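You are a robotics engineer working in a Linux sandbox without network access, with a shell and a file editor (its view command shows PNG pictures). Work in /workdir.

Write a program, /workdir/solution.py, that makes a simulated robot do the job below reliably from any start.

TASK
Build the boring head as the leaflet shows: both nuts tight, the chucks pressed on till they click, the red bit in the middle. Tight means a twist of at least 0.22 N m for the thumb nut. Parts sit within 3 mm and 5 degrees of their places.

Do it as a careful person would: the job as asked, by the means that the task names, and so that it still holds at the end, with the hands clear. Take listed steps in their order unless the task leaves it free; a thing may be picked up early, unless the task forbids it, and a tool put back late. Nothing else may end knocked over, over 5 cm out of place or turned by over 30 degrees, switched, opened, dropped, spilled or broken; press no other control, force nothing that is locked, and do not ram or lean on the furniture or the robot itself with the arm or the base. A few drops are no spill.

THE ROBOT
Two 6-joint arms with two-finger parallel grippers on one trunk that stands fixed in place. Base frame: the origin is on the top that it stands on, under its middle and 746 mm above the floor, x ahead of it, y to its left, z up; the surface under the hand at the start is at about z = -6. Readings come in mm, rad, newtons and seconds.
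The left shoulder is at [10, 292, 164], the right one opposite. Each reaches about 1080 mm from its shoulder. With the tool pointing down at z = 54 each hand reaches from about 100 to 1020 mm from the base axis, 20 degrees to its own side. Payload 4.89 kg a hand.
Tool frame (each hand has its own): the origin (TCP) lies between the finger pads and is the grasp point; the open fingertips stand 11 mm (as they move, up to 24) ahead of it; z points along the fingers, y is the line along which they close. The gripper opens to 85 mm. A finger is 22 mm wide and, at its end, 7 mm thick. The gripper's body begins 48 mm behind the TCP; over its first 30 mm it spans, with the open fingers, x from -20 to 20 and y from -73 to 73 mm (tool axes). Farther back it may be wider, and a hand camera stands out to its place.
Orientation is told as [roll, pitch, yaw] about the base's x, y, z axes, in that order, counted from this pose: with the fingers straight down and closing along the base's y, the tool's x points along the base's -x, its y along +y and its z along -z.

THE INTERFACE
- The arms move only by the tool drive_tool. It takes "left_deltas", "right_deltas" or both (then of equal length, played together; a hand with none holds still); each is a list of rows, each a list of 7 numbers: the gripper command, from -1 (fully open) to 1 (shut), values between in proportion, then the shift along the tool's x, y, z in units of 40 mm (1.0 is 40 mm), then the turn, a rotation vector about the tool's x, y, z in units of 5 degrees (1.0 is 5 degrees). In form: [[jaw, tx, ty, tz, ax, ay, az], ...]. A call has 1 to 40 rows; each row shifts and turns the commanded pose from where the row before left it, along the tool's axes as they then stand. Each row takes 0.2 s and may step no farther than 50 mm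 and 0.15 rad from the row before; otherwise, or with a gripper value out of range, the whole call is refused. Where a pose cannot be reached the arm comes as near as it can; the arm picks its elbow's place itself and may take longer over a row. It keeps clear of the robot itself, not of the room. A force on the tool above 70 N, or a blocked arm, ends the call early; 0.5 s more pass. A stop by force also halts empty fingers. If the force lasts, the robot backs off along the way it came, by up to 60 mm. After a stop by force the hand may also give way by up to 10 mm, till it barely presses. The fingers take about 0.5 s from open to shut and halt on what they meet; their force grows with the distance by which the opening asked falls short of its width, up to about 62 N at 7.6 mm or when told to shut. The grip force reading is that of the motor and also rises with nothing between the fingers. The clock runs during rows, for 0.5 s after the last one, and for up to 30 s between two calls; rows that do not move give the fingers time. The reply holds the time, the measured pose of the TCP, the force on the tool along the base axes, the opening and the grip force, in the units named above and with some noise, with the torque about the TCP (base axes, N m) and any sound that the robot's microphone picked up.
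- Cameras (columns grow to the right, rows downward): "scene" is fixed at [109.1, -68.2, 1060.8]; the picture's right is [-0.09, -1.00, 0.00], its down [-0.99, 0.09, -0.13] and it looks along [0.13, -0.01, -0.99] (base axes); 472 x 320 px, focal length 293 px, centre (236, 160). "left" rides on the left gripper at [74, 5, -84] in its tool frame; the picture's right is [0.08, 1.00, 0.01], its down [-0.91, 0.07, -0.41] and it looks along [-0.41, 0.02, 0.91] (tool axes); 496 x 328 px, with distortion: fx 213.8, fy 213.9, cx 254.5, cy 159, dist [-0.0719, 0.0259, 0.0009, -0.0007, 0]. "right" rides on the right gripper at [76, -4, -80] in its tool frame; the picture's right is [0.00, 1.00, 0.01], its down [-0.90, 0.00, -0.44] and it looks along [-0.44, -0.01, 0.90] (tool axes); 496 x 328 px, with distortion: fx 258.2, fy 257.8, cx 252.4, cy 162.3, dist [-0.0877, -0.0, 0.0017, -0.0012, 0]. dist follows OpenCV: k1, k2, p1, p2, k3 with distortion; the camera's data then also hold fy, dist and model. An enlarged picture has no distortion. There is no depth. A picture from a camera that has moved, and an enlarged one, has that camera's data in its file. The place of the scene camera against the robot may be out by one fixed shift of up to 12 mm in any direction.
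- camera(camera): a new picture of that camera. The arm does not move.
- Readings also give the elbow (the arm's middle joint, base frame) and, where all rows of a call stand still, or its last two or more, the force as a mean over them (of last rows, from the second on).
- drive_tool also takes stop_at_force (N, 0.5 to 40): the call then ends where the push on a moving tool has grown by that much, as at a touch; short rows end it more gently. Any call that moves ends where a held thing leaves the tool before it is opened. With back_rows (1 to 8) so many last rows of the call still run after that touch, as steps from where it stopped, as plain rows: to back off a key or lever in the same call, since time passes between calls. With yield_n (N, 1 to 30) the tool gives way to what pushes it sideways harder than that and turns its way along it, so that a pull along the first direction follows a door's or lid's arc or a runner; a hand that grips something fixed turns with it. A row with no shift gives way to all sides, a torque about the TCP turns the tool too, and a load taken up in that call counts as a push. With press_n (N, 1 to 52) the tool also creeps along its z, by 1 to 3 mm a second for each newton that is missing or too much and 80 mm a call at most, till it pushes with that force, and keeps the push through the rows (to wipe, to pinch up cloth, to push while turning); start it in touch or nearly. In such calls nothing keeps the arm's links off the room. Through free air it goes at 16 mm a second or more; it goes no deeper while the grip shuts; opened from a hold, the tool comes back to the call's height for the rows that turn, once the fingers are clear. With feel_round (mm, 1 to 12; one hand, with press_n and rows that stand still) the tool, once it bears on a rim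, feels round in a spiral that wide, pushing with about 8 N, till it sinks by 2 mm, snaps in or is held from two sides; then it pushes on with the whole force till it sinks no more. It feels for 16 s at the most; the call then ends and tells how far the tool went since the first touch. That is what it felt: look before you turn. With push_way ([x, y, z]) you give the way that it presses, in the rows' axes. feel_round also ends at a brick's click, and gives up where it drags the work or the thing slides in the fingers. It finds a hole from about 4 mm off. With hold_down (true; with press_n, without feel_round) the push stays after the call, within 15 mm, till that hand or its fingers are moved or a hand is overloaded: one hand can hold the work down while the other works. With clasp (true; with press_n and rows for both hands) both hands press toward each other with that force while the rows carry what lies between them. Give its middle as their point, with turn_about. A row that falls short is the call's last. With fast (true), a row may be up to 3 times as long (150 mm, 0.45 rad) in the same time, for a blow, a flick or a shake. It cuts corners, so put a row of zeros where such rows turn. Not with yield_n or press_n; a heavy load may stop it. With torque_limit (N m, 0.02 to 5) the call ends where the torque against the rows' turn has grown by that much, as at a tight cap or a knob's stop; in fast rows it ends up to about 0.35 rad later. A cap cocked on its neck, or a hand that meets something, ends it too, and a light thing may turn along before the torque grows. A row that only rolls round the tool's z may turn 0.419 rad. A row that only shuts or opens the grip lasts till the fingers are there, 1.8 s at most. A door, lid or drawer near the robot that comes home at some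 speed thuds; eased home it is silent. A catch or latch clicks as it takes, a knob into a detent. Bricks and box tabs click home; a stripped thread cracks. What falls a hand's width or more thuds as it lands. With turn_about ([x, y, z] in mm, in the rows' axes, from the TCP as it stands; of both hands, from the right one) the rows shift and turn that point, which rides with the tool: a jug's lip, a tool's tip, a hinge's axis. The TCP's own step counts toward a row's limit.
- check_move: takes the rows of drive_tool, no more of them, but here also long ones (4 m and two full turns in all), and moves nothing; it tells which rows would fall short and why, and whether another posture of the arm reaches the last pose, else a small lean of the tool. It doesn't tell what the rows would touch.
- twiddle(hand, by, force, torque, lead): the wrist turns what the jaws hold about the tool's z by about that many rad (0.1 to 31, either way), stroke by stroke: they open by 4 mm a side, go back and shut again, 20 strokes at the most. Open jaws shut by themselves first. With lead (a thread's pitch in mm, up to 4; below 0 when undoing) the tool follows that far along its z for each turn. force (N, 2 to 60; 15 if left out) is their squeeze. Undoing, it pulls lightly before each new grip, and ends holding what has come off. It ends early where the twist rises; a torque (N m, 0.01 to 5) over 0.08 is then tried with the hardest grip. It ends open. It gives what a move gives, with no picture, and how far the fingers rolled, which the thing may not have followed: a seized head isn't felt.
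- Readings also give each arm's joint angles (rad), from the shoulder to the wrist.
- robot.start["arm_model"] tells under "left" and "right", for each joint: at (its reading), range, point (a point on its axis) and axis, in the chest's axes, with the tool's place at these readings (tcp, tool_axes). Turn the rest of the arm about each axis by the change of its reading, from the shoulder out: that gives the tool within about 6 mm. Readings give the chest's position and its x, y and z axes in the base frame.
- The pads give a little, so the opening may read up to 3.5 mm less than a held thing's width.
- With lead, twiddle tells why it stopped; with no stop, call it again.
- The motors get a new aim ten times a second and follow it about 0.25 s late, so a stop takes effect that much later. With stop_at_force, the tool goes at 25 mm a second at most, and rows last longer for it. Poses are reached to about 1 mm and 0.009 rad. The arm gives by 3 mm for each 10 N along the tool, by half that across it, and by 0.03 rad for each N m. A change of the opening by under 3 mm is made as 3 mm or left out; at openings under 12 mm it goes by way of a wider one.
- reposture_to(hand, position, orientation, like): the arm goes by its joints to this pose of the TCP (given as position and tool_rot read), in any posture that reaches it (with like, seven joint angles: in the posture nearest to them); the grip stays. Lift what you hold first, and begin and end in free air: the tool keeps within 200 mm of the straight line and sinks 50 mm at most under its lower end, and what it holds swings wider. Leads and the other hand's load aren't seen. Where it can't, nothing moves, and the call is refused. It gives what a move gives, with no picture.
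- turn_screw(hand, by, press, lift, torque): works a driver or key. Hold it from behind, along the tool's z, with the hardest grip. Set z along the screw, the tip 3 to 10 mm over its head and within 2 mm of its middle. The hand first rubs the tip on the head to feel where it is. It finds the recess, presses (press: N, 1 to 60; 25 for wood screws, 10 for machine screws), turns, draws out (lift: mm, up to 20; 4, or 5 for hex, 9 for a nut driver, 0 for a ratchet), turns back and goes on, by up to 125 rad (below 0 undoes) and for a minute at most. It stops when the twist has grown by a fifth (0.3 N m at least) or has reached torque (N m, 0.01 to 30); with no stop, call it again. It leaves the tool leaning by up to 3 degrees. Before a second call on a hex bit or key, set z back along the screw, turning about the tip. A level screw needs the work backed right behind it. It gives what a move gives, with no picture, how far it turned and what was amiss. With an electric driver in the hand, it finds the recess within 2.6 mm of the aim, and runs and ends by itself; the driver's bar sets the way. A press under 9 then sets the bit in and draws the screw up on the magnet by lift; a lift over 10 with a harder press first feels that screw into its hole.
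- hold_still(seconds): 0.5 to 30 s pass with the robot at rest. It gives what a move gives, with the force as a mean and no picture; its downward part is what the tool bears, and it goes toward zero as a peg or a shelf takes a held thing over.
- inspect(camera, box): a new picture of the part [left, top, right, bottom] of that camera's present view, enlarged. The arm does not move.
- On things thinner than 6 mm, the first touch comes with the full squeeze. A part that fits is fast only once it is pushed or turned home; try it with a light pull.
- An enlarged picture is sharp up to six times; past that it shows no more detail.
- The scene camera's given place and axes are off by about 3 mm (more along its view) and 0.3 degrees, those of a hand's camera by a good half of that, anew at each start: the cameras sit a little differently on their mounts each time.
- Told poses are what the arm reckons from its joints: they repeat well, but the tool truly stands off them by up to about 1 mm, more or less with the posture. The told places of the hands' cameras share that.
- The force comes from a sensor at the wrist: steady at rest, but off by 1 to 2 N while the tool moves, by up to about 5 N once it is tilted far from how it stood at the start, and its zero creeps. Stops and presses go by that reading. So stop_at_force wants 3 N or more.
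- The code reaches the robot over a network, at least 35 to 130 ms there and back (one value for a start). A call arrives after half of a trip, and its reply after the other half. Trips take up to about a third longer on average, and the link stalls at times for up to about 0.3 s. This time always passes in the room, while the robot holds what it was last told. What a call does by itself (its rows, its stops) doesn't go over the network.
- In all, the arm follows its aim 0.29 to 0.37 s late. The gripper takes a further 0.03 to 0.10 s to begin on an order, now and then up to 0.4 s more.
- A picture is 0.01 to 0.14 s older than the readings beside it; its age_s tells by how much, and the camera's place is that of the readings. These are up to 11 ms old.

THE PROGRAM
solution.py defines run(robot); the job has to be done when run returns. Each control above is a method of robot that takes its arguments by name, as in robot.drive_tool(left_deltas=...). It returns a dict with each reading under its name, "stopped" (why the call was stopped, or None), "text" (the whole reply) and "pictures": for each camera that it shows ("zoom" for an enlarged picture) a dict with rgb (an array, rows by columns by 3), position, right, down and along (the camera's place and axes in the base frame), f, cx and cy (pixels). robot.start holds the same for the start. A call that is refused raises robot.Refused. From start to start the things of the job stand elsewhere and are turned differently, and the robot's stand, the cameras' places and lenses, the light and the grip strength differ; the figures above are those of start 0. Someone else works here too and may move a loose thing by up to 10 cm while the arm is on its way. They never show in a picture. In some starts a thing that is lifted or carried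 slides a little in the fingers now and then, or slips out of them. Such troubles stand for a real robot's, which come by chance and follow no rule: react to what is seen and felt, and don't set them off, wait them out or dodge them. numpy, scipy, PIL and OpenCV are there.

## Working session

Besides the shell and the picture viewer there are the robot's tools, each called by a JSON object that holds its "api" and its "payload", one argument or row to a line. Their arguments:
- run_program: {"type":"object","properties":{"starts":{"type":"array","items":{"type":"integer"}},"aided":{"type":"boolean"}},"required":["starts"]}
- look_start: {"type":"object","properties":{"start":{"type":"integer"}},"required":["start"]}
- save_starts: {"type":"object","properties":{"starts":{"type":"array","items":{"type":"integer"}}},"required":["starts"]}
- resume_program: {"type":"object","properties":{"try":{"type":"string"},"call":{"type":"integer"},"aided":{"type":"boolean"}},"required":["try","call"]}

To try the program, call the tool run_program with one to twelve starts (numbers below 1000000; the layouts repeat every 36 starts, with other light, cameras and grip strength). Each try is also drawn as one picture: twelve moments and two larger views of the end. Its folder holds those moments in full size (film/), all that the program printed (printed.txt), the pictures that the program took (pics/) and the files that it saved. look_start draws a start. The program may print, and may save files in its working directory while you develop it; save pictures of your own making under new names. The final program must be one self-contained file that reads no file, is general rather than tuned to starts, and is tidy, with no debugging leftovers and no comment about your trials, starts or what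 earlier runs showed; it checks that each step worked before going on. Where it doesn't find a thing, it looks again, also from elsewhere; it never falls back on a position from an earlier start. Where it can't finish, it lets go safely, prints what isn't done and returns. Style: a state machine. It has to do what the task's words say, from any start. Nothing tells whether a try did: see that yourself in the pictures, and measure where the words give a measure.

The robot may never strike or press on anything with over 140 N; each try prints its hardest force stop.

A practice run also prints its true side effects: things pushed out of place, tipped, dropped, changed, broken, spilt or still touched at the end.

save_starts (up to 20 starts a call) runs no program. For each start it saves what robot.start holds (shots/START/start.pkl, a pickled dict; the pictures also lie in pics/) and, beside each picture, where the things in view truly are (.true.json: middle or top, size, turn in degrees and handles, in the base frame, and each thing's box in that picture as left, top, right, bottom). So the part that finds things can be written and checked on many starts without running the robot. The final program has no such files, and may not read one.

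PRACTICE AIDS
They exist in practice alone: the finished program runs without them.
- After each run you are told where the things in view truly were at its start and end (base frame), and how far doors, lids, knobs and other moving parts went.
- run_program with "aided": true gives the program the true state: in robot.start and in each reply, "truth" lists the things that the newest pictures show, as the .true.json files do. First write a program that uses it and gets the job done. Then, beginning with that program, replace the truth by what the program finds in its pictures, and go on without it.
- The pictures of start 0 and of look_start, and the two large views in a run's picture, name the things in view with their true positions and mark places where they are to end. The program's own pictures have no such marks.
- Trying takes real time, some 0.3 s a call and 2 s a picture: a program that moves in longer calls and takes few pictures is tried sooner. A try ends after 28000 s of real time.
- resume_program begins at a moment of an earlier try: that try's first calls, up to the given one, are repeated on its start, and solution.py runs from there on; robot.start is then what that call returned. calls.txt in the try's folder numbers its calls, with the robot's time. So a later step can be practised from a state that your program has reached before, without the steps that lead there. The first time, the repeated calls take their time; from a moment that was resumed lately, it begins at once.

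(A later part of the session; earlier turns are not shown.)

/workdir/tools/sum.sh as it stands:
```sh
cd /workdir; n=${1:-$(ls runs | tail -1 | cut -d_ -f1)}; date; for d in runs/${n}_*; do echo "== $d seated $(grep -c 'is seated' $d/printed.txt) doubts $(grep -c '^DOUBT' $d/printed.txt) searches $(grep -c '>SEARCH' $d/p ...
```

{"api": "run_program", "payload": {
  "starts": [7,11,13,15,16,17,18,36,40,45,48,55],
  "aided": true
}}

```text
start 7: the program ran to its end; ended at 1902 s after 835 calls; force stops 0; side effects: none; picture: runs/022_start7/film.png
truly, at the start (base frame, mm): ball bearing middle [337.0, 229.0, 2.0], turned 47.0 degrees; geared spindle middle [389.0, 185.0, 28.0], turned 3.0 degrees; ball bearing middle [106.0, -232.0, 2.0], turned -100.0 degrees; geared spindle middle [175.0, 158.0, 28.0], turned 133.0 degrees; ball bearing middle [92.0, 100.0, 2.0], turned 156.0 degrees; geared spindle middle [237.0, 449.0, 28.0], turned 99.0 degrees; black dowel bit middle [369.0, -291.0, 36.0], turned -81.0 degrees; red dowel bit middle [382.0, -374.0, 36.0], turned -81.0 degrees; black dowel bit middle [376.0, -332.0, 36.0], turned -81.0 degrees; gear cover middle [418.0, -111.0, 11.0], turned -77.0 degrees; thick washer middle [353.0, -193.0, 26.0], turned -81.0 degrees; thick washer middle [360.0, -239.0, 26.0], turned -81.0 degrees; quick chuck middle [127.0, -123.0, 6.0], turned 107.0 degrees; quick chuck middle [474.0, -255.0, 6.0], turned 49.0 degrees; quick chuck middle [292.0, -172.0, 6.0], turned -179.0 degrees; thumb nut middle [365.0, 60.0, 4.0], turned -146.0 degrees
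truly, at the end (base frame, mm): geared spindle middle [275.0, -22.0, 54.0], turned -57.0 degrees; red dowel bit middle [275.0, -22.0, 128.0], turned -70.0 degrees; black dowel bit middle [268.0, 20.0, 128.0], turned -43.0 degrees; gear cover middle [275.0, -22.0, 42.0], turned -81.0 degrees; quick chuck middle [281.0, -64.0, 89.0], turned -72.0 degrees; quick chuck middle [268.0, 19.0, 89.0], turned -74.0 degrees; quick chuck middle [275.0, -22.0, 89.0], turned -74.0 degrees; thumb nut middle [289.0, -113.0, 71.0], turned 114.0 degrees; thumb nut middle [259.0, 69.0, 71.0], turned 85.0 degrees

start 11: the program ran to its end; ended at 1976 s after 833 calls; force stops 0; side effects: none; picture: runs/022_start11/film.png
truly, at the start (base frame, mm): ball bearing middle [103.0, 211.0, 4.0], turned 94.0 degrees; geared spindle middle [281.0, 311.0, 29.0], turned 177.0 degrees; ball bearing middle [198.0, -100.0, 4.0], turned 124.0 degrees; geared spindle middle [205.0, 181.0, 29.0], turned -135.0 degrees; ball bearing middle [591.0, 272.0, 4.0], turned 81.0 degrees; geared spindle middle [475.0, 311.0, 29.0], turned -78.0 degrees; gear cover middle [414.0, 18.0, 13.0], turned -75.0 degrees; thick washer middle [305.0, -201.0, 26.0], turned -97.0 degrees; thick washer middle [300.0, -244.0, 26.0], turned -97.0 degrees; quick chuck middle [418.0, -145.0, 8.0], turned -1.0 degrees; quick chuck middle [388.0, -231.0, 8.0], turned -128.0 degrees; thumb nut middle [450.0, 127.0, 6.0], turned -171.0 degrees; thumb nut middle [281.0, 382.0, 6.0], turned -5.0 degrees; head leaflet middle [604.0, -81.0, 137.0], turned -93.0 degrees
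truly, at the end (base frame, mm): ball bearing middle [283.0, 30.0, 27.0], turned 73.0 degrees; black dowel bit middle [274.0, -45.0, 120.0], turned -14.0 degrees; red dowel bit middle [279.0, -8.0, 120.0], turned -89.0 degrees; black dowel bit middle [283.0, 30.0, 120.0], turned 1.0 degrees; gear cover middle [279.0, -8.0, 41.0], turned -97.0 degrees; quick chuck middle [274.0, -45.0, 83.0], turned -102.0 degrees; quick chuck middle [278.0, -7.0, 83.0], turned 46.0 degrees; quick chuck middle [283.0, 30.0, 83.0], turned -75.0 degrees; thumb nut middle [268.0, -91.0, 67.0], turned -114.0 degrees; thumb nut middle [289.0, 76.0, 67.0], turned 102.0 degrees

start 13: the program ran to its end; ended at 1745 s after 795 calls; force stops 0; side effects: none; picture: runs/022_start13/film.png
truly, at the start (base frame, mm): ball bearing middle [245.0, -106.0, 2.0], turned 85.0 degrees; geared spindle middle [83.0, 170.0, 26.0], turned 151.0 degrees; ball bearing middle [174.0, 60.0, 2.0], turned 144.0 degrees; geared spindle middle [179.0, 165.0, 26.0], turned 125.0 degrees; ball bearing middle [408.0, -276.0, 2.0], turned 125.0 degrees; geared spindle middle [98.0, -7.0, 26.0], turned 149.0 degrees; black dowel bit middle [367.0, -366.0, 33.0], turned -89.0 degrees; red dowel bit middle [368.0, -404.0, 33.0], turned -89.0 degrees; black dowel bit middle [369.0, -442.0, 33.0], turned -89.0 degrees; gear cover middle [441.0, -71.0, 10.0], turned -89.0 degrees; thick washer middle [365.0, -276.0, 23.0], turned -89.0 degrees; thick washer middle [366.0, -319.0, 23.0], turned -89.0 degrees; quick chuck middle [231.0, -266.0, 6.0], turned -176.0 degrees; quick chuck middle [437.0, 148.0, 6.0], turned -167.0 degrees; quick chuck middle [136.0, -44.0, 6.0], turned 17.0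 degrees; thumb nut middle [175.0, -249.0, 4.0], turned -68.0 degrees
truly, at the end (base frame, mm): ball bearing middle [312.0, -88.0, 24.0], turned 117.0 degrees; ball bearing middle [313.0, -126.0, 24.0], turned 172.0 degrees; black dowel bit middle [313.0, -125.0, 116.0], turned -12.0 degrees; red dowel bit middle [312.0, -89.0, 116.0], turned -13.0 degrees; black dowel bit middle [311.0, -50.0, 116.0], turned 47.0 degrees; gear cover middle [312.0, -88.0, 39.0], turned -88.0 degrees; thick washer middle [313.0, -171.0, 55.0], turned -60.0 degrees; thick washer middle [310.0, -5.0, 55.0], turned 32.0 degrees; quick chuck middle [312.0, -88.0, 80.0], turned 39.0 degrees; quick chuck middle [311.0, -50.0, 80.0], turned -82.0 degrees; quick chuck middle [313.0, -126.0, 80.0], turned 89.0 degrees; thumb nut middle [309.0, -5.0, 64.0], turned 82.0 degrees; thumb nut middle [313.0, -171.0, 64.0], turned -37.0 degrees

start 15: the program ran to its end; ended at 2609 s after 1186 calls; force stops 1, the hardest at 70 N; side effects: none; picture: runs/022_start15/film.png
truly, at the start (base frame, mm): ball bearing middle [218.0, 2.0, 5.0], turned -173.0 degrees; geared spindle middle [392.0, 26.0, 30.0], turned -3.0 degrees; ball bearing middle [120.0, -118.0, 5.0], turned -126.0 degrees; geared spindle middle [135.0, 38.0, 30.0], turned -116.0 degrees; ball bearing middle [195.0, 93.0, 5.0], turned 94.0 degrees; geared spindle middle [202.0, 252.0, 30.0], turned 155.0 degrees; black dowel bit middle [339.0, -347.0, 37.0], turned -90.0 degrees; red dowel bit middle [339.0, -425.0, 37.0], turned -90.0 degrees; black dowel bit middle [339.0, -386.0, 37.0], turned -90.0 degrees; gear cover middle [444.0, -166.0, 13.0], turned 102.0 degrees; thick washer middle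 [334.0, -253.0, 27.0], turned -87.0 degrees; thick washer middle [340.0, -310.0, 24.0], turned -85.0 degrees; quick chuck middle [479.0, 245.0, 9.0], turned -18.0 degrees; quick chuck middle [182.0, -424.0, 9.0], turned 115.0 degrees; thumb nut middle [182.0, -268.0, 7.0], turned 69.0 degrees; thumb nut middle [361.0, -161.0, 7.0], turned 106.0 degrees
truly, at the end (base frame, mm): geared spindle middle [289.0, -106.0, 54.0], turned -35.0 degrees; black dowel bit middle [289.0, -105.0, 123.0], turned -90.0 degrees; red dowel bit middle [289.0, -67.0, 123.0], turned 45.0 degrees; black dowel bit middle [289.0, -27.0, 123.0], turned 0.0 degrees; gear cover middle [288.0, -67.0, 43.0], turned 90.0 degrees; thick washer middle [289.0, -153.0, 59.0], turned -59.0 degrees; thick washer middle [289.0, 19.0, 59.0], turned -22.0 degrees; quick chuck middle [289.0, -106.0, 86.0], turned 60.0 degrees; quick chuck middle [289.0, -67.0, 86.0], turned 38.0 degrees; quick chuck middle [289.0, -28.0, 86.0], turned 67.0 degrees; thumb nut middle [289.0, 19.0, 69.0], turned 174.0 degrees; thumb nut middle [289.0, -153.0, 69.0], turned 140.0 degrees

start 16: the program ran to its end; ended at 1952 s after 894 calls; force stops 1, the hardest at 70 N; side effects: none; picture: runs/022_start16/film.png
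truly, at the start (base frame, mm): ball bearing middle [453.0, 260.0, -2.0], turned -123.0 degrees; geared spindle middle [294.0, 412.0, 23.0], turned -110.0 degrees; ball bearing middle [129.0, 309.0, -2.0], turned -16.0 degrees; geared spindle middle [267.0, 216.0, 23.0], turned 67.0 degrees; ball bearing middle [190.0, 136.0, -2.0], turned -122.0 degrees; geared spindle middle [96.0, -36.0, 23.0], turned -66.0 degrees; black dowel bit middle [272.0, -287.0, 31.0], turned -100.0 degrees; red dowel bit middle [258.0, -365.0, 31.0], turned -100.0 degrees; black dowel bit middle [265.0, -326.0, 31.0], turned -100.0 degrees; gear cover middle [359.0, -20.0, 7.0], turned 89.0 degrees; quick chuck middle [361.0, -227.0, 2.0], turned -110.0 degrees; quick chuck middle [418.0, 146.0, 2.0], turned -98.0 degrees; quick chuck middle [109.0, -296.0, 2.0], turned -176.0 degrees; thumb nut middle [174.0, -123.0, 0.0], turned 76.0 degrees; head leaflet middle [586.0, -70.0, 130.0], turned -96.0 degrees
truly, at the end (base frame, mm): ball bearing middle [272.0, -2.0, 22.0], turned 153.0 degrees; black dowel bit middle [266.0, -42.0, 118.0], turned -20.0 degrees; red dowel bit middle [273.0, -2.0, 119.0], turned -97.0 degrees; black dowel bit middle [280.0, 37.0, 118.0], turned -95.0 degrees; gear cover middle [273.0, -2.0, 37.0], turned 80.0 degrees; quick chuck middle [273.0, -2.0, 81.0], turned 57.0 degrees; quick chuck middle [265.0, -42.0, 81.0], turned -156.0 degrees; quick chuck middle [280.0, 37.0, 81.0], turned 147.0 degrees; thumb nut middle [288.0, 84.0, 64.0], turned 43.0 degrees

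start 17: the program ran to its end; ended at 1860 s after 878 calls; force stops 0; side effects: none; picture: runs/022_start17/film.png
truly, at the start (base frame, mm): ball bearing middle [428.0, 297.0, -1.0], turned -108.0 degrees; geared spindle middle [152.0, 139.0, 26.0], turned -119.0 degrees; geared spindle middle [210.0, -32.0, 26.0], turned -171.0 degrees; ball bearing middle [141.0, -153.0, -1.0], turned -106.0 degrees; geared spindle middle [311.0, -243.0, 34.0], turned 174.0 degrees; black dowel bit middle [313.0, -396.0, 33.0], turned -94.0 degrees; red dowel bit middle [308.0, -479.0, 33.0], turned -94.0 degrees; black dowel bit middle [310.0, -438.0, 33.0], turned -94.0 degrees; gear cover middle [383.0, -109.0, 8.0], turned -95.0 degrees; thick washer middle [319.0, -297.0, 23.0], turned -94.0 degrees; thick washer middle [321.0, -343.0, 23.0], turned -99.0 degrees; quick chuck middle [463.0, -159.0, 3.0], turned -46.0 degrees; quick chuck middle [212.0, -127.0, 3.0], turned -125.0 degrees; quick chuck middle [371.0, -366.0, 3.0], turned -72.0 degrees; thumb nut middle [420.0, -282.0, 1.0], turned 11.0 degrees; thumb nut middle [131.0, -7.0, 1.0], turned 105.0 degrees
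truly, at the end (base frame, mm): ball bearing middle [284.0, -72.0, 24.0], turned -141.0 degrees; black dowel bit middle [279.0, -154.0, 125.0], turned -83.0 degrees; red dowel bit middle [282.0, -112.0, 125.0], turned 52.0 degrees; black dowel bit middle [284.0, -71.0, 125.0], turned 7.0 degrees; gear cover middle [281.0, -112.0, 40.0], turned -94.0 degrees; thick washer middle [288.0, -22.0, 57.0], turned -102.0 degrees; quick chuck middle [282.0, -112.0, 85.0], turned -173.0 degrees; quick chuck middle [279.0, -154.0, 85.0], turned -57.0 degrees; quick chuck middle [284.0, -71.0, 85.0], turned 124.0 degrees; thumb nut middle [287.0, -22.0, 68.0], turned 62.0 degrees; thumb nut middle [275.0, -205.0, 68.0], turned 68.0 degrees

start 18: the program ran to its end; ended at 1741 s after 1060 calls; force stops 0; side effects: none; picture: runs/022_start18/film.png
truly, at the start (base frame, mm): ball bearing middle [462.0, 96.0, 0.0], turned -21.0 degrees; geared spindle middle [462.0, 96.0, 27.0], turned 114.0 degrees; ball bearing middle [220.0, 78.0, 0.0], turned 101.0 degrees; geared spindle middle [462.0, 7.0, 26.0], turned 40.0 degrees; ball bearing middle [471.0, 203.0, 0.0], turned 66.0 degrees; geared spindle middle [239.0, 182.0, 26.0], turned 154.0 degrees; black dowel bit middle [251.0, -278.0, 34.0], turned -104.0 degrees; red dowel bit middle [231.0, -358.0, 34.0], turned -104.0 degrees; black dowel bit middle [241.0, -318.0, 34.0], turned -104.0 degrees; gear cover middle [369.0, -53.0, 9.0], turned -108.0 degrees; quick chuck middle [444.0, -131.0, 4.0], turned -176.0 degrees; quick chuck middle [459.0, -71.0, 4.0], turned 93.0 degrees; quick chuck middle [76.0, -146.0, 4.0], turned -120.0 degrees; thumb nut middle [185.0, 335.0, 2.0], turned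 -151.0 degrees; thumb nut middle [416.0, -208.0, 2.0], turned 107.0 degrees; head leaflet middle [613.0, -5.0, 118.0], turned -104.0 degrees
truly, at the end (base frame, mm): geared spindle middle [462.0, 96.0, 27.0], turned 114.0 degrees; ball bearing middle [261.0, -34.0, 24.0], turned 55.0 degrees; geared spindle middle [462.0, 7.0, 26.0], turned 40.0 degrees; ball bearing middle [271.0, 6.0, 24.0], turned 52.0 degrees; geared spindle middle [239.0, 182.0, 26.0], turned 154.0 degrees; black dowel bit middle [251.0, -278.0, 34.0], turned -104.0 degrees; red dowel bit middle [231.0, -358.0, 34.0], turned -104.0 degrees; black dowel bit middle [241.0, -318.0, 34.0], turned -104.0 degrees; gear cover middle [369.0, -53.0, 9.0], turned -108.0 degrees; quick chuck middle [444.0, -131.0, 4.0], turned -176.0 degrees; quick chuck middle [459.0, -71.0, 4.0], turned 93.0 degrees; quick chuck middle [76.0, -146.0, 4.0], turned -120.0 degrees; thumb nut middle [185.0, 335.0, 2.0], turned -151.0 degrees; thumb nut middle [416.0, -208.0, 2.0], turned 107.0 degrees; head leaflet middle [613.0, -5.0, 118.0], turned -104.0 degrees

start 36: the program ran to its end; ended at 1625 s after 756 calls; force stops 0; side effects: none; picture: runs/022_start36/film.png
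truly, at the start (base frame, mm): ball bearing middle [461.0, 129.0, -1.0], turned -87.0 degrees; geared spindle middle [256.0, 110.0, 24.0], turned 139.0 degrees; ball bearing middle [353.0, -212.0, -1.0], turned 156.0 degrees; geared spindle middle [388.0, -1.0, 24.0], turned -2.0 degrees; ball bearing middle [383.0, 301.0, -1.0], turned -122.0 degrees; geared spindle middle [437.0, -196.0, 24.0], turned 36.0 degrees; gear cover middle [490.0, -6.0, 8.0], turned 77.0 degrees; quick chuck middle [143.0, -160.0, 3.0], turned -123.0 degrees; quick chuck middle [180.0, -86.0, 3.0], turned -108.0 degrees; quick chuck middle [359.0, -312.0, 3.0], turned -71.0 degrees; thumb nut middle [190.0, 21.0, 1.0], turned -137.0 degrees; thumb nut middle [217.0, -252.0, 1.0], turned -1.0 degrees; head leaflet middle [625.0, -177.0, 137.0], turned -99.0 degrees
truly, at the end (base frame, mm): ball bearing middle [282.0, -95.0, 22.0], turned -143.0 degrees; geared spindle middle [276.0, -133.0, 47.0], turned -22.0 degrees; ball bearing middle [289.0, -58.0, 22.0], turned -121.0 degrees; geared spindle middle [283.0, -95.0, 47.0], turned 82.0 degrees; black dowel bit middle [275.0, -133.0, 114.0], turned -96.0 degrees; red dowel bit middle [283.0, -95.0, 114.0], turned -96.0 degrees; black dowel bit middle [289.0, -58.0, 114.0], turned -66.0 degrees; gear cover middle [283.0, -95.0, 36.0], turned 80.0 degrees; quick chuck middle [283.0, -95.0, 78.0], turned 147.0 degrees; quick chuck middle [276.0, -133.0, 78.0], turned -169.0 degrees; quick chuck middle [289.0, -58.0, 78.0], turned 126.0 degrees; thumb nut middle [267.0, -178.0, 62.0], turned 127.0 degrees; thumb nut middle [297.0, -13.0, 62.0], turned -40.0 degrees

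start 40: the program ran to its end; ended at 1695 s after 806 calls; force stops 0; side effects: none; picture: runs/022_start40/film.png
truly, at the start (base frame, mm): ball bearing middle [401.0, -195.0, -2.0], turned -74.0 degrees; geared spindle middle [121.0, 125.0, 25.0], turned -98.0 degrees; ball bearing middle [158.0, 218.0, -2.0], turned -35.0 degrees; geared spindle middle [41.0, 195.0, 25.0], turned 24.0 degrees; ball bearing middle [415.0, 212.0, -2.0], turned -156.0 degrees; geared spindle middle [363.0, 125.0, 25.0], turned 39.0 degrees; black dowel bit middle [301.0, -428.0, 33.0], turned -87.0 degrees; red dowel bit middle [296.0, -344.0, 33.0], turned -87.0 degrees; black dowel bit middle [298.0, -386.0, 33.0], turned -87.0 degrees; gear cover middle [380.0, -25.0, 7.0], turned 96.0 degrees; thick washer middle [290.0, -243.0, 22.0], turned -87.0 degrees; thick washer middle [293.0, -309.0, 15.0], turned -81.0 degrees; quick chuck middle [139.0, -51.0, 2.0], turned -11.0 degrees; quick chuck middle [382.0, -345.0, 2.0], turned -176.0 degrees; thumb nut middle [387.0, -283.0, 0.0], turned -170.0 degrees; thumb nut middle [170.0, 291.0, 0.0], turned -73.0 degrees
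truly, at the end (base frame, mm): ball bearing middle [233.0, -109.0, 23.0], turned -87.0 degrees; ball bearing middle [228.0, -24.0, 23.0], turned -168.0 degrees; geared spindle middle [231.0, -66.0, 51.0], turned 22.0 degrees; black dowel bit middle [229.0, -24.0, 126.0], turned -68.0 degrees; red dowel bit middle [231.0, -66.0, 126.0], turned -83.0 degrees; black dowel bit middle [233.0, -109.0, 126.0], turned -25.0 degrees; gear cover middle [231.0, -67.0, 39.0], turned 93.0 degrees; thick washer middle [235.0, -159.0, 57.0], turned -85.0 degrees; thick washer middle [226.0, 27.0, 57.0], turned 13.0 degrees; quick chuck middle [231.0, -66.0, 86.0], turned -65.0 degrees; quick chuck middle [233.0, -109.0, 86.0], turned 131.0 degrees; quick chuck middle [229.0, -24.0, 86.0], turned 42.0 degrees; thumb nut middle [225.0, 27.0, 68.0], turned 32.0 degrees; thumb nut middle [236.0, -159.0, 68.0], turned 34.0 degrees

start 45: the program ran to its end; ended at 1859 s after 967 calls; force stops 0; side effects: none; picture: runs/022_start45/film.png
truly, at the start (base frame, mm): ball bearing middle [280.0, -199.0, 0.0], turned -83.0 degrees; geared spindle middle [135.0, 166.0, 24.0], turned 131.0 degrees; ball bearing middle [264.0, 450.0, 0.0], turned 121.0 degrees; geared spindle middle [194.0, 229.0, 24.0], turned -173.0 degrees; ball bearing middle [261.0, -293.0, 0.0], turned -77.0 degrees; geared spindle middle [97.0, 291.0, 24.0], turned -53.0 degrees; black dowel bit middle [402.0, -338.0, 31.0], turned -82.0 degrees; red dowel bit middle [392.0, -264.0, 31.0], turned -82.0 degrees; black dowel bit middle [397.0, -301.0, 31.0], turned -82.0 degrees; gear cover middle [395.0, 256.0, 8.0], turned -94.0 degrees; thick washer middle [379.0, -177.0, 21.0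], turned -82.0 degrees; thick washer middle [385.0, -219.0, 21.0], turned -82.0 degrees; quick chuck middle [494.0, -188.0, 4.0], turned 91.0 degrees; quick chuck middle [433.0, 118.0, 4.0], turned 81.0 degrees; quick chuck middle [268.0, -379.0, 4.0], turned -127.0 degrees; thumb nut middle [84.0, -39.0, 2.0], turned -31.0 degrees
truly, at the end (base frame, mm): black dowel bit middle [299.0, 42.0, 112.0], turned 32.0 degrees; red dowel bit middle [304.0, 6.0, 112.0], turned -12.0 degrees; gear cover middle [304.0, 6.0, 36.0], turned -82.0 degrees; quick chuck middle [304.0, 6.0, 77.0], turned -107.0 degrees; quick chuck middle [309.0, -31.0, 77.0], turned -77.0 degrees; quick chuck middle [299.0, 42.0, 77.0], turned 48.0 degrees; thumb nut middle [292.0, 86.0, 61.0], turned -158.0 degrees; thumb nut middle [315.0, -75.0, 61.0], turned -136.0 degrees

start 48: the program ran to its end; ended at 1616 s after 788 calls; force stops 0; side effects: none; picture: runs/022_start48/film.png
truly, at the start (base frame, mm): ball bearing middle [537.0, 143.0, -1.0], turned -48.0 degrees; geared spindle middle [522.0, 205.0, 26.0], turned -2.0 degrees; ball bearing middle [236.0, 72.0, -1.0], turned -11.0 degrees; geared spindle middle [169.0, 145.0, 26.0], turned -4.0 degrees; ball bearing middle [519.0, -11.0, -1.0], turned 33.0 degrees; geared spindle middle [133.0, 30.0, 26.0], turned -130.0 degrees; gear cover middle [401.0, -264.0, 9.0], turned 103.0 degrees; thick washer middle [308.0, -184.0, 24.0], turned -101.0 degrees; thick washer middle [299.0, -231.0, 24.0], turned -101.0 degrees; quick chuck middle [458.0, -30.0, 3.0], turned 54.0 degrees; quick chuck middle [388.0, 4.0, 3.0], turned 168.0 degrees; quick chuck middle [117.0, -147.0, 3.0], turned 80.0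 degrees; thumb nut middle [262.0, 369.0, 1.0], turned 116.0 degrees; thumb nut middle [164.0, -67.0, 1.0], turned -16.0 degrees; head leaflet middle [659.0, -42.0, 122.0], turned -101.0 degrees
truly, at the end (base frame, mm): ball bearing middle [303.0, 43.0, 25.0], turned -73.0 degrees; geared spindle middle [303.0, 43.0, 53.0], turned -26.0 degrees; ball bearing middle [294.0, 2.0, 25.0], turned 21.0 degrees; red dowel bit middle [295.0, 1.0, 128.0], turned -97.0 degrees; black dowel bit middle [303.0, 43.0, 128.0], turned -8.0 degrees; gear cover middle [295.0, 2.0, 41.0], turned 79.0 degrees; thick washer middle [276.0, -91.0, 59.0], turned -70.0 degrees; thick washer middle [313.0, 94.0, 59.0], turned -69.0 degrees; quick chuck middle [295.0, 2.0, 88.0], turned -85.0 degrees; quick chuck middle [286.0, -40.0, 88.0], turned -34.0 degrees; quick chuck middle [303.0, 43.0, 88.0], turned 94.0 degrees; thumb nut middle [313.0, 94.0, 70.0], turned -158.0 degrees; thumb nut middle [276.0, -91.0, 70.0], turned 27.0 degrees

start 55: the program ran to its end; ended at 1829 s after 838 calls; force stops 0; side effects: none; picture: runs/022_start55/film.png
truly, at the start (base frame, mm): ball bearing middle [341.0, 299.0, -2.0], turned -142.0 degrees; geared spindle middle [132.0, -72.0, 23.0], turned 3.0 degrees; geared spindle middle [343.0, -158.0, 23.0], turned -110.0 degrees; ball bearing middle [456.0, 149.0, -2.0], turned 121.0 degrees; geared spindle middle [128.0, -261.0, 23.0], turned 99.0 degrees; black dowel bit middle [302.0, -444.0, 30.0], turned -94.0 degrees; red dowel bit middle [299.0, -483.0, 30.0], turned -94.0 degrees; black dowel bit middle [296.0, -522.0, 30.0], turned -94.0 degrees; gear cover middle [439.0, -92.0, 7.0], turned 92.0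 degrees; quick chuck middle [191.0, -129.0, 2.0], turned 97.0 degrees; quick chuck middle [103.0, -576.0, 2.0], turned -87.0 degrees; thumb nut middle [215.0, -357.0, 0.0], turned 135.0 degrees; thumb nut middle [106.0, 15.0, 0.0], turned -100.0 degrees; head leaflet middle [616.0, -87.0, 124.0], turned -91.0 degrees
truly, at the end (base frame, mm): geared spindle middle [268.0, -201.0, 47.0], turned -106.0 degrees; ball bearing middle [271.0, -162.0, 22.0], turned 86.0 degrees; red dowel bit middle [271.0, -162.0, 116.0], turned 9.0 degrees; black dowel bit middle [274.0, -123.0, 116.0], turned -7.0 degrees; gear cover middle [271.0, -162.0, 36.0], turned 86.0 degrees; thick washer middle [277.0, -77.0, 53.0], turned 21.0 degrees; quick chuck middle [268.0, -201.0, 79.0], turned -132.0 degrees; quick chuck middle [274.0, -123.0, 79.0], turned 168.0 degrees; quick chuck middle [271.0, -162.0, 79.0], turned -72.0 degrees; thumb nut middle [277.0, -76.0, 62.0], turned -54.0 degrees; thumb nut middle [265.0, -248.0, 62.0], turned 13.0 degrees
```

```bash
cd /workdir && sh tools/sum.sh 022 2>&1 | head -100
```

```text
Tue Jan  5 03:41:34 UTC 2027
== runs/022_start11 seated 17 doubts 0 searches 0 END sim 1976s real 3211s cpu 468s
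1 PICK: the fingers shut to 22.8 mm, which is not the chuck's width
1 APPROACH: the left hand has no way to take the chuck
== runs/022_start13 seated 17 doubts 0 searches 1 END sim 1745s real 2758s cpu 308s
== runs/022_start15 seated 17 doubts 5 searches 25 END sim 2609s real 3894s cpu 737s
1   #544 dr  p[ 340.1 -312.7   48.9] F[0 0 0] o18.8 the force on the tool passed its limit at 70 N (the readings are from after the stop) 
1 PICK: the washer has slipped from the fingers
2 LAY_DOWN: the chuck has slipped from the fingers
1 PICK: the fingers shut to 47.5 mm, which is not the chuck's width
1 APPROACH: the left hand has no way to take the chuck
== runs/022_start16 seated 17 doubts 1 searches 2 END sim 1952s real 3079s cpu 384s
1   #334 dr press52 p[272.7  -2.6  63.8] F[0 0 2] o9.5 the force on the tool passed its limit at 70 N (the readings are from after the stop) 
== runs/022_start17 seated 17 doubts 1 searches 1 END sim 1860s real 3067s cpu 346s
1 PICK: the nut has slipped from the fingers
1 PICK: the chuck has slipped from the fingers
== runs/022_start18 seated 2 doubts 36 searches 124 END sim 1740s real 3056s cpu 693s
1 SystemError: dev limit
== runs/022_start36 seated 17 doubts 0 searches 0 END sim 1625s real 2651s cpu 277s
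== runs/022_start40 seated 17 doubts 1 searches 2 END sim 1695s real 2711s cpu 287s
== runs/022_start45 seated 17 doubts 1 searches 32 END sim 1859s real 3180s cpu 420s
== runs/022_start48 seated 17 doubts 1 searches 1 END sim 1616s real 2571s cpu 288s
== runs/022_start55 seated 17 doubts 3 searches 9 END sim 1829s real 3016s cpu 379s
== runs/022_start7 seated 17 doubts 0 searches 5 END sim 1902s real 3080s cpu 382s
```

```bash
cd /workdir && wc -l src/*.py && cat src/60_job.py
```

```text
   17 src/00_head.py
  256 src/10_geometry.py
   83 src/20_models.py
   67 src/22_tables.py
   78 src/25_robot.py
  241 src/30_vision.py
  203 src/35_scene.py
  135 src/40_arm.py
  251 src/50_planning.py
  419 src/60_job.py
   69 src/90_dev.py
 1819 total
# ---------------------------------------------------------------- the job

SURVEY_POINTS = ((330, 350), (130, 130), (400, 40))
MOST_SETBACKS, MOST_SEARCHES, MOST_STEPS = 12, 4, 500


class State(Enum):
    SURVEY = auto()
    CALIBRATE = auto()
    CHOOSE = auto()
    SEARCH = auto()
    EXAMINE = auto()
    APPROACH = auto()
    PICK = auto()
    LAY_DOWN = auto()
    INSERT = auto()
    FASTEN = auto()
    CHECK = auto()
    RECOVER = auto()
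    FINISH = auto()
    END = auto()


class Job:
    """The state machine: the method named like a state does its work and returns the next state."""

    def __init__(self, robot):
        self.robot, self.scene, self.todo = robot, Scene(), list(SEATS)
        self.arms = left, right = Arm(robot, "left", 1), Arm(robot, "right", -1)
        left.other, right.other, self.arm = right, left, left
        self.part, self.plan, self.views, self.lost_at = None, None, [], None
        self.setbacks, self.steps, self.searches = 0, 0, 0
        self.moved_aside = []

    def run(self):
        state = State.SURVEY
        while state is not State.END:
            self.steps += 1
            if self.steps > MOST_STEPS or self.setbacks > MOST_SETBACKS:
                state = State.FINISH
            try:
                state = getattr(self, state.name.lower())()
            except (Setback, self.robot.Refused) as trouble:
                print(f"{state.name}: {trouble}")
                self.setbacks += 1
                state = State.END if state is State.FINISH else State.RECOVER
        for seat in self.todo:
            print(f"Not done: the {seat.kind.name} at {seat.x * self.scene.scale:+.0f} mm along the housing.")

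    @property
    def seat(self):
        return self.todo[0]

    @property
    def housing(self):
        return self.scene.of(HOUSING)[0]

    def space(self):
        return Space(self.arm, self.scene, self.part if self.arm.load else None)

    def on_seat(self, height):
        return self.housing.out([self.seat.x, 0, height])

    def seat_poses(self):
        """The poses in which the part would be at home; a gear's teeth must meet its neighbour's gaps."""
        if self.part.kind is not self.seat.kind:
            return []
        yaw = self.housing.pose.yaw
        if self.part.kind is SPINDLE and self.scene.seated[-1].kind is SPINDLE:
            yaw = 2 * yaw - self.scene.seated[-1].pose.yaw + TOOTH / 2
        spins = np.arange(0, 2 * np.pi, self.part.kind.period or 15 * DEG)
        return [Pose(self.on_seat(self.seat.home), attitude(yaw + spin)) for spin in spins]

    def park(self, arm, clear_of=None):
        space = Space(arm, self.scene)
        pose = space.parking(clear_of)
        if norm(pose.p - arm.pose.p) < 10 or space.reach(pose, WIDE_OPEN):
            return True
        space.withdraw(pose.p[2] - arm.pose.p[2])
        return space.reach(pose, WIDE_OPEN)

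    def engage(self, arm, point=None):
        """Makes an arm the working one and parks the other, if it can so that it leaves a point free."""
        self.arm, other = arm, arm.other
        if not (self.park(other, point) or self.park(arm) and self.park(other, point) or self.park(other)):
            raise Setback(f"there is no way to park the {other.name} arm")

    def prospect(self, arm):
        """A cost for fetching the part with an arm."""
        part = self.part
        parked = Space(arm.other, self.scene).parking(part.middle)
        plans = Space(arm, self.scene, other_at=parked).plans(part, self.seat_poses())
        return (plans[0].cost if plans else 99) + norm(part.middle - arm.shoulder) / 100 + 2 * (arm is not self.arm)

    def face(self, point, distance):
        """Turns a camera on the point: that of the nearer arm, or else the other's."""
        for arm in sorted(self.arms, key=lambda arm: norm(point - arm.shoulder) - 200 * (arm is self.arm)):
            self.engage(arm, point)
            if self.space().face(point, distance):
                return True
        return False

    def come_over(self, point, height, opening):
        """Brings the upright fingers over a point; returns the tool's pose for their tips at the point."""
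        arm, space = self.arm, self.space()
        tools = [Pose(point + fingertip(opening) * Z, tool_axes(arm.pose.yaw + yaw)) for yaw in np.arange(0, 360, 15) * DEG]
        tools.sort(key=lambda tool: space.effort(tool) + space.crowding(tool.shifted(12 * Z), opening, 1))
        tool = next((t for t in tools[:6] if space.reach(t.shifted(height * Z), opening or arm.asked, [t])), None)
        if tool is None:
            raise Setback("there is no way to the housing")
        return tool

    def touch(self, point, force=0, shaft=0):
        """Sets the shut fingers on a level face near the point and presses; returns how far over the point it lies.

        Where a shaft of some length stands on the face, the fingers come open and hold it straight.
        """
        arm, opening = self.arm, 24 if shaft else 0
        tool = self.come_over(point, shaft + 24, opening)
        arm.grip(opening)
        if not arm.feel(tool.shifted(-7 * Z), step=3):
            raise Setback("the fingers felt nothing where a face was expected")
        if force:
            arm.grip(0)
            arm.press(force)
        height = arm.pose.p[2] - tool.p[2]
        arm.grip(opening)
        arm.rise(shaft + HOVER)
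        return height

    def study(self, part):
        """Close pictures of a part from two sides."""
        views, distance = [], 160 + 0.6 * part.radius
        while len(views) < 2 and self.space().face(part.middle, distance, views[0].camera.p if views else None):
            views.append(self.arm.look(part.middle, part.radius + 22))
        if not views:
            raise Setback(f"there is no place from which to see the {part.kind.name}")
        return views

    def is_on_seat(self, part, height):
        """Whether the part stands upright on the seat's axis, with its foot under the height."""
        x, y, z = part.pose.p - self.on_seat(height)
        return part.kind is self.seat.kind and np.hypot(x, y) < 2.5 and z < 0 and part.pose.tilt < 6 * DEG

    def hover(self):
        """Brings the open hand over the best grasp of the part that it can get to, and returns that plan or None."""
        space = self.space()
        plans = space.plans(self.part, self.seat_poses())[:60]
        return next((plan for plan in plans if space.reach(plan.hover, plan.opening, [plan.tool])), None)

    def doubt(self, part):
        """Starts a search of the whole table for a part that is gone or may have been misread."""
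        self.scene.doubt(part)
        self.scene.unseen, self.lost_at = self.scene.top.copy(), part.middle
        return State.SEARCH

    # ------------------------------------------------------------ states

    def survey(self):
        """Looks over the whole table from high up for the large things."""
        for arm in self.arms:
            arm.rise(max(0, 400 - arm.pose.p[2]))
        for arm, (x, y) in product(self.arms[::-1], SURVEY_POINTS):
            self.engage(arm)
            if self.space().face(np.array([x + 40 * self.setbacks, y * arm.side, 0]), 450):
                self.views += arm.look_around()
        self.scene.find_housing(self.views)
        if not self.scene.of(HOUSING):
            raise Setback("the housing is not to be seen")
        self.scene.find_large(self.views)
        self.lost_at = self.housing.middle
        return State.CALIBRATE

    def calibrate(self):
        """Sees the housing from all sides and touches it: that fixes its place and the camera's mount."""
        arm, scene, views = self.arm.other if self.arm.calibrated else self.arm, self.scene, []
        self.engage(arm)
        for yaw, x, distance in ((-135, 0, 250), (-90, -50, 170), (-30, 0, 180), (30, 0, 250), (90, 50, 170), (135, 0, 180)):
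            space, point = self.space(), self.housing.out([x, 0, BLOCK_TOP])
            if space.reach(space.vantage(point, distance, heading(point - arm.shoulder) + yaw * DEG, 0, 20 * DEG), WIDE_OPEN):
                views.append(arm.look(point, 0.48 * distance))
        others = scene.besides(self.housing)
        seen = self.housing.at(self.housing.pose)
        fit(seen, views, slack((4, 4, 4), scale=0 if arm.other.calibrated else 0.02), (6, 4, 3, 2, 1.5), others, arm=arm)
        if len(views) < 3 or seen.score < LIKELY:
            raise Setback("the housing could not be measured")
        self.views += views[::3]
        point = seen.out([20, 0, BLOCK_TOP])
        error = self.touch(point)
        seen.pose = seen.pose.shifted(error * Z)
        arm.mount[2] -= error
        arm.calibrated = True
        if not arm.other.calibrated:
            self.housing.pose, self.housing.scale, self.housing.score = seen.pose, seen.scale, 1.0
            scene.table, scene.scale = seen.pose.p[2], seen.scale
            return State.CALIBRATE
        arm.offset = self.housing.pose.p - seen.pose.p
        arm.pose = arm.pose.shifted(arm.offset)
        for thing in others:
            thing.pose = Pose([*thing.pose.p[:2], scene.table], thing.pose.R)
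            thing.scale = thing.scale if thing.kind is LEAFLET else scene.scale
            fit(thing, self.views, slack((4, 4, 0.3)), (5, 3, 2), scene.besides(thing))
        scene.find_large(self.views)
        scene.find_small(self.views, 10)
        return State.CHOOSE

    def choose(self):
        """Picks the part for the next seat, or a neighbour that stands in the way of it."""
        if not self.todo:
            return State.FINISH
        parts = [t for t in self.scene.loose(self.seat.kind) if t.score > SURE or self.searches]
        if not parts or any(map(self.scene.lacks, [*GRIPS, BOARD])) and self.scene.blind_spot(self.lost_at) is not None:
            return State.SEARCH
        self.part = min(parts, key=lambda t: (t.troubles // 2, t.score <= SURE, norm(t.middle - self.arm.pose.p)))
        if self.part.troubles > 3 and self.part not in self.scene.doubted:
            return self.doubt(self.part)
        if self.part.troubles > 1:
            for other in self.scene.loose(BEARING, SPINDLE, COVER, NUT, CHUCK):
                if other not in [self.part, *self.moved_aside] and other.distance(self.part.surface(8)).min() < 22:
                    return self.move_aside(other)
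        return State.EXAMINE

    def move_aside(self, part):
        self.part, self.lost_at = part, part.middle
        self.moved_aside.append(part)
        self.scene.unseen |= self.scene.cells_near(part.middle, 60)
        return State.EXAMINE

    def search(self):
        """Looks for missing parts: closely at doubtful ones, then where it has not looked, at last under the gears."""
        scene, point = self.scene, self.scene.blind_spot(self.lost_at)
        gears = [t for t in scene.loose(SPINDLE) if t not in self.moved_aside and scene.lacks(BEARING)]
        least = LIKELY if point is None and not gears else PROMISING
        leads = [t for t in scene.loose(*GRIPS) if least < t.score <= SURE and t not in scene.doubted]
        if leads:
            self.part = part = max(leads, key=lambda t: t.score)
            part.score = 0.0
            if part.troubles < 2 and self.face(part.middle, 180):
                scene.confirm(part, self.study(part))
            if part.score <= SURE:
                scene.doubt(part)
        elif point is not None:
            scene.unseen &= ~scene.cells_near(point, 60)
            if self.face(point, 340 - 40 * self.searches):
                views = self.arm.look_around()
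                scene.find_large(views)
                scene.find_small(views, 16, scene.cells_near(point, 180 if self.searches else np.inf))
        elif gears:
            return self.move_aside(gears[0])
        else:
            self.searches, scene.doubted, scene.unseen = self.searches + 1, [], scene.top.copy()
        return State.CHOOSE if self.searches < MOST_SEARCHES else State.FINISH

    def examine(self):
        """Chooses the arm for the part and measures it closely; a part that is on its seat already stays there."""
        part, troubles = self.part, self.part.troubles
        prospects = {arm: self.prospect(arm) for arm in self.arms}
        arms = [arm for arm in sorted(self.arms, key=prospects.get) if prospects[arm] < min(prospects.values()) + 50]
        self.engage(arms[troubles % len(arms)], part.middle)
        self.views, self.arm.clicked = self.study(part), False
        self.scene.confirm(part, self.views)
        if part.score <= (LIKELY if part in self.scene.doubted else SURE):
            return self.doubt(part)
        return State.FASTEN if self.is_on_seat(part, self.seat.caught) and (troubles % 3 or part.kind is NUT) else State.APPROACH

    def approach(self):
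        """Goes over the part and measures it once more from there."""
        part, before, plan = self.part, self.part.middle, self.hover()
        if plan:
            self.views.append(self.arm.look(part.middle, part.radius + 12))
            self.scene.confirm(part, self.views)
            if part.score <= LIKELY:
                return self.doubt(part)
            shift = part.middle - before
            plan = self.hover() or norm(shift) < 1.5 and plan._replace(tool=plan.tool.shifted(shift))
        if not plan:
            raise Setback(f"the {self.arm.name} hand has no way to take the {part.kind.name}")
        self.plan = plan
        return State.PICK

    def pick(self):
        """Takes the part, checks its width between the fingers and lifts it."""
        arm, part, plan = self.arm, self.part, self.plan
        arm.feel(plan.tool.shifted(-plan.grip.feel * Z), force=5, step=4)
        if arm.pose.p[2] > plan.tool.p[2] + 3:
            raise Setback(f"the fingers met something over the {part.kind.name}")
        arm.grip(0)
        if not -4 < arm.opening - plan.load.width < 2.5:
            raise Setback(f"the fingers shut to {arm.opening:.1f} mm, which is not the {part.kind.name}'s width")
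        miss = arm.pose.inv() * plan.tool
        arm.load = plan.load._replace(hold=Pose(miss.p * (X + Z), turn(rotvec(miss.R) * Y)) * plan.load.hold)
        self.searches, self.scene.doubted = 0, [t for t in self.scene.doubted if t is not part]
        arm.move(plan.hover)
        self.space().withdraw(self.scene.table + CRUISE_FLOOR - part.surface(8)[:, 2].min())
        return State.INSERT if plan.direct else State.LAY_DOWN

    def lay_down(self):
        """Sets the held part on a free spot, so that it can be taken again in a better way."""
        arm, part, space = self.arm, self.part, self.space()
        spots = list(space.free_spots((part.middle + self.housing.middle) / 2))
        goals = chain((goal for _, goal in space.set_downs(arm.load, arm.pose, spots)),
                      (arm.load.tool_for(part.resting(spot).pose) for spot in spots))
        goal = next((goal for goal in goals if space.reach(goal.shifted(30 * Z), arm.load.width, [goal])), None)
        if goal is None:
            raise Setback(f"there is no place to lay the {part.kind.name}")
        arm.feel(goal.shifted(-6 * Z), step=3)
        arm.grip(min(WIDE_OPEN, arm.load.width + 16))
        self.space().withdraw(HOVER + 15)
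        return State.CHOOSE

    def insert(self):
        """Lowers the held part onto its seat by touch, and lets go once it is caught there."""
        arm, part, seat, space = self.arm, self.part, self.seat, self.space()
        entry, caught, home = (self.on_seat(height)[2] for height in (seat.entry, seat.caught, seat.home))
        goals = (goal for _, goal in space.seatings(arm.load, self.seat_poses()))
        goal = next((g for g in goals if space.reach(g.shifted((entry - home + 22) * Z), arm.load.width, [g])), None)
        if goal is None:
            return State.LAY_DOWN
        arm.move(goal.shifted((entry - home + 12) * Z))
        arm.feel(goal.shifted(-3 * Z), force=7)
        for search in (0, 3, 5):
            if part.pose.p[2] > caught and search:
                arm.press(8, feel_round=search)
            if part.pose.p[2] > caught:
                self.wiggle()
                arm.feel(arm.pose.shifted((home - 3 - part.pose.p[2]) * Z), force=10)
        if part.pose.p[2] > caught:
            raise Setback(f"the {part.kind.name} stands {part.pose.p[2] - home:.1f} mm over its seat")
        if part.pose.p[2] > home + 1.2 and part.kind not in (NUT, WASHER):
            arm.press(22)
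        arm.grip(arm.load.width + 9)
        arm.rise(part.pose.p[2] + part.height + fingertip(0) + 24 - arm.pose.p[2])
        return State.FASTEN

    def wiggle(self):
        """Turns the held part to and fro about its axis under a light push."""
        angles = np.sin(np.linspace(0, 2 * np.pi, 24)) * (0.5 if self.part.kind.large else 10) * DEG
        self.arm.press(10, [self.arm.pose.spun(self.part.pose.p, angle) for angle in angles])

    def fasten(self):
        """Screws a nut down, or presses a push fit till it has clicked or is felt to be home."""
        part, seat = self.part, self.seat
        if part.kind is NUT:
            self.tighten()
        elif seat.face and not (part.kind is CHUCK and self.arm.clicked):
            face, shaft = self.on_seat(seat.home + seat.face), round(part.height - seat.face * part.scale)
            if not any(abs(self.touch(face, FIRM_PUSH, shaft)) < limit for limit in (0.8, 1.2, 1.8)):
                raise Setback(f"the {part.kind.name} does not go home")
        return State.CHECK

    def tighten(self):
        """Turns the nut till it has borne the full twist twice running, down on its washer."""
        arm, nut, grip, lead = self.arm, self.part, GRIPS[NUT][0], THREAD_PITCH * self.scene.scale
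        rim = self.on_seat(self.housing.into(nut.pose.p)[2] + grip.height + 1)
        arm.feel(self.come_over(rim, 24, grip.width + 12), step=4)
        down, borne = self.on_seat(self.seat.home + grip.height + 4)[2] + fingertip(grip.width), 0
        for _ in range(9):
            arm.twiddle(3 if borne else 31, 0.01 if borne else lead, torque=NUT_TORQUE)
            borne = borne + 1 if "rose to the torque" in arm.stopped else 0
            if borne == 2 and arm.pose.p[2] < down:
                return
            if borne == 2:
                arm.twiddle(-4, -lead)
                borne = 0
        raise Setback("the nut does not come tight")

    def check(self):
        """Looks whether the part is at home: from where the hand is, and in doubt from two more sides."""
        arm, part, scene = self.arm, self.part, self.scene
        home = part.at(Pose(self.on_seat(self.seat.home), attitude(part.pose.yaw)))
        arm.rise(max(0, home.pose.p[2] + part.height + fingertip(0) + HOVER - arm.pose.p[2]))
        arm.grip(max(arm.asked, 60))
        views = [arm.look(home.middle, part.radius + 12)]
        seen = fit(home.at(home.pose), views, slack((0.5, 0.5, 2)), (4, 2, 1.5), scene.besides(part))
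        if seen.score < SURE or norm(seen.middle - home.middle) > 2:
            seen = fit(seen, self.study(home), slack((2, 2, 3)), (4, 3, 2, 1.5), scene.besides(part))
        if seen.score < LIKELY or norm(seen.middle - home.middle) > 2.8:
            raise Setback(f"the {part.kind.name} is not seen in its place")
        part.pose, part.score = Pose(home.pose.p, seen.pose.R), 1.0
        scene.seated.append(part)
        print(f"The {part.kind.name} at {self.todo.pop(0).x * scene.scale:+.0f} mm is seated.")
        self.setbacks = self.steps = 0
        return State.CHOOSE

    def recover(self):
        """Frees the hand and lifts it; a part that is still held is tried once more and then laid down."""
        arm, part = self.arm, self.part
        if not arm.load:
            arm.grip(min(WIDE_OPEN, arm.opening + 10))
            if part in self.scene.loose(*GRIPS):
                part.troubles += 1
                self.let_fall(part)
        self.space().withdraw(min(self.scene.table + 230 - arm.pose.p[2], 80))
        if arm.load:
            return State.INSERT if self.setbacks % 2 else State.LAY_DOWN
        if all(arm.calibrated for arm in self.arms):
            return State.CHOOSE
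        return State.CALIBRATE if self.scene.of(HOUSING) else State.SURVEY

    def let_fall(self, part):
        """Supposes a part that was last known in the air to have dropped onto its seat or onto what lies below."""
        seat, ground = self.seat, self.scene.ground(part.middle[None])[0]
        if self.is_on_seat(part, seat.entry + 100):
            part.pose = Pose(self.on_seat(max(seat.home, seat.caught - 4)), part.pose.R)
        elif part.surface(8)[:, 2].min() > ground + 10:
            part.pose = part.resting(np.r_[part.middle[:2], ground]).pose

    def finish(self):
        arm = self.arm
        if arm.load:
            arm.feel(arm.pose.shifted((self.scene.table - arm.pose.p[2]) * Z), step=4)
        arm.grip(min(WIDE_OPEN, arm.opening + 10))
        self.space().withdraw(self.scene.table + 230 - arm.pose.p[2])
        self.park(arm)
        return State.END


def run(robot):
    Job(robot).run()
```

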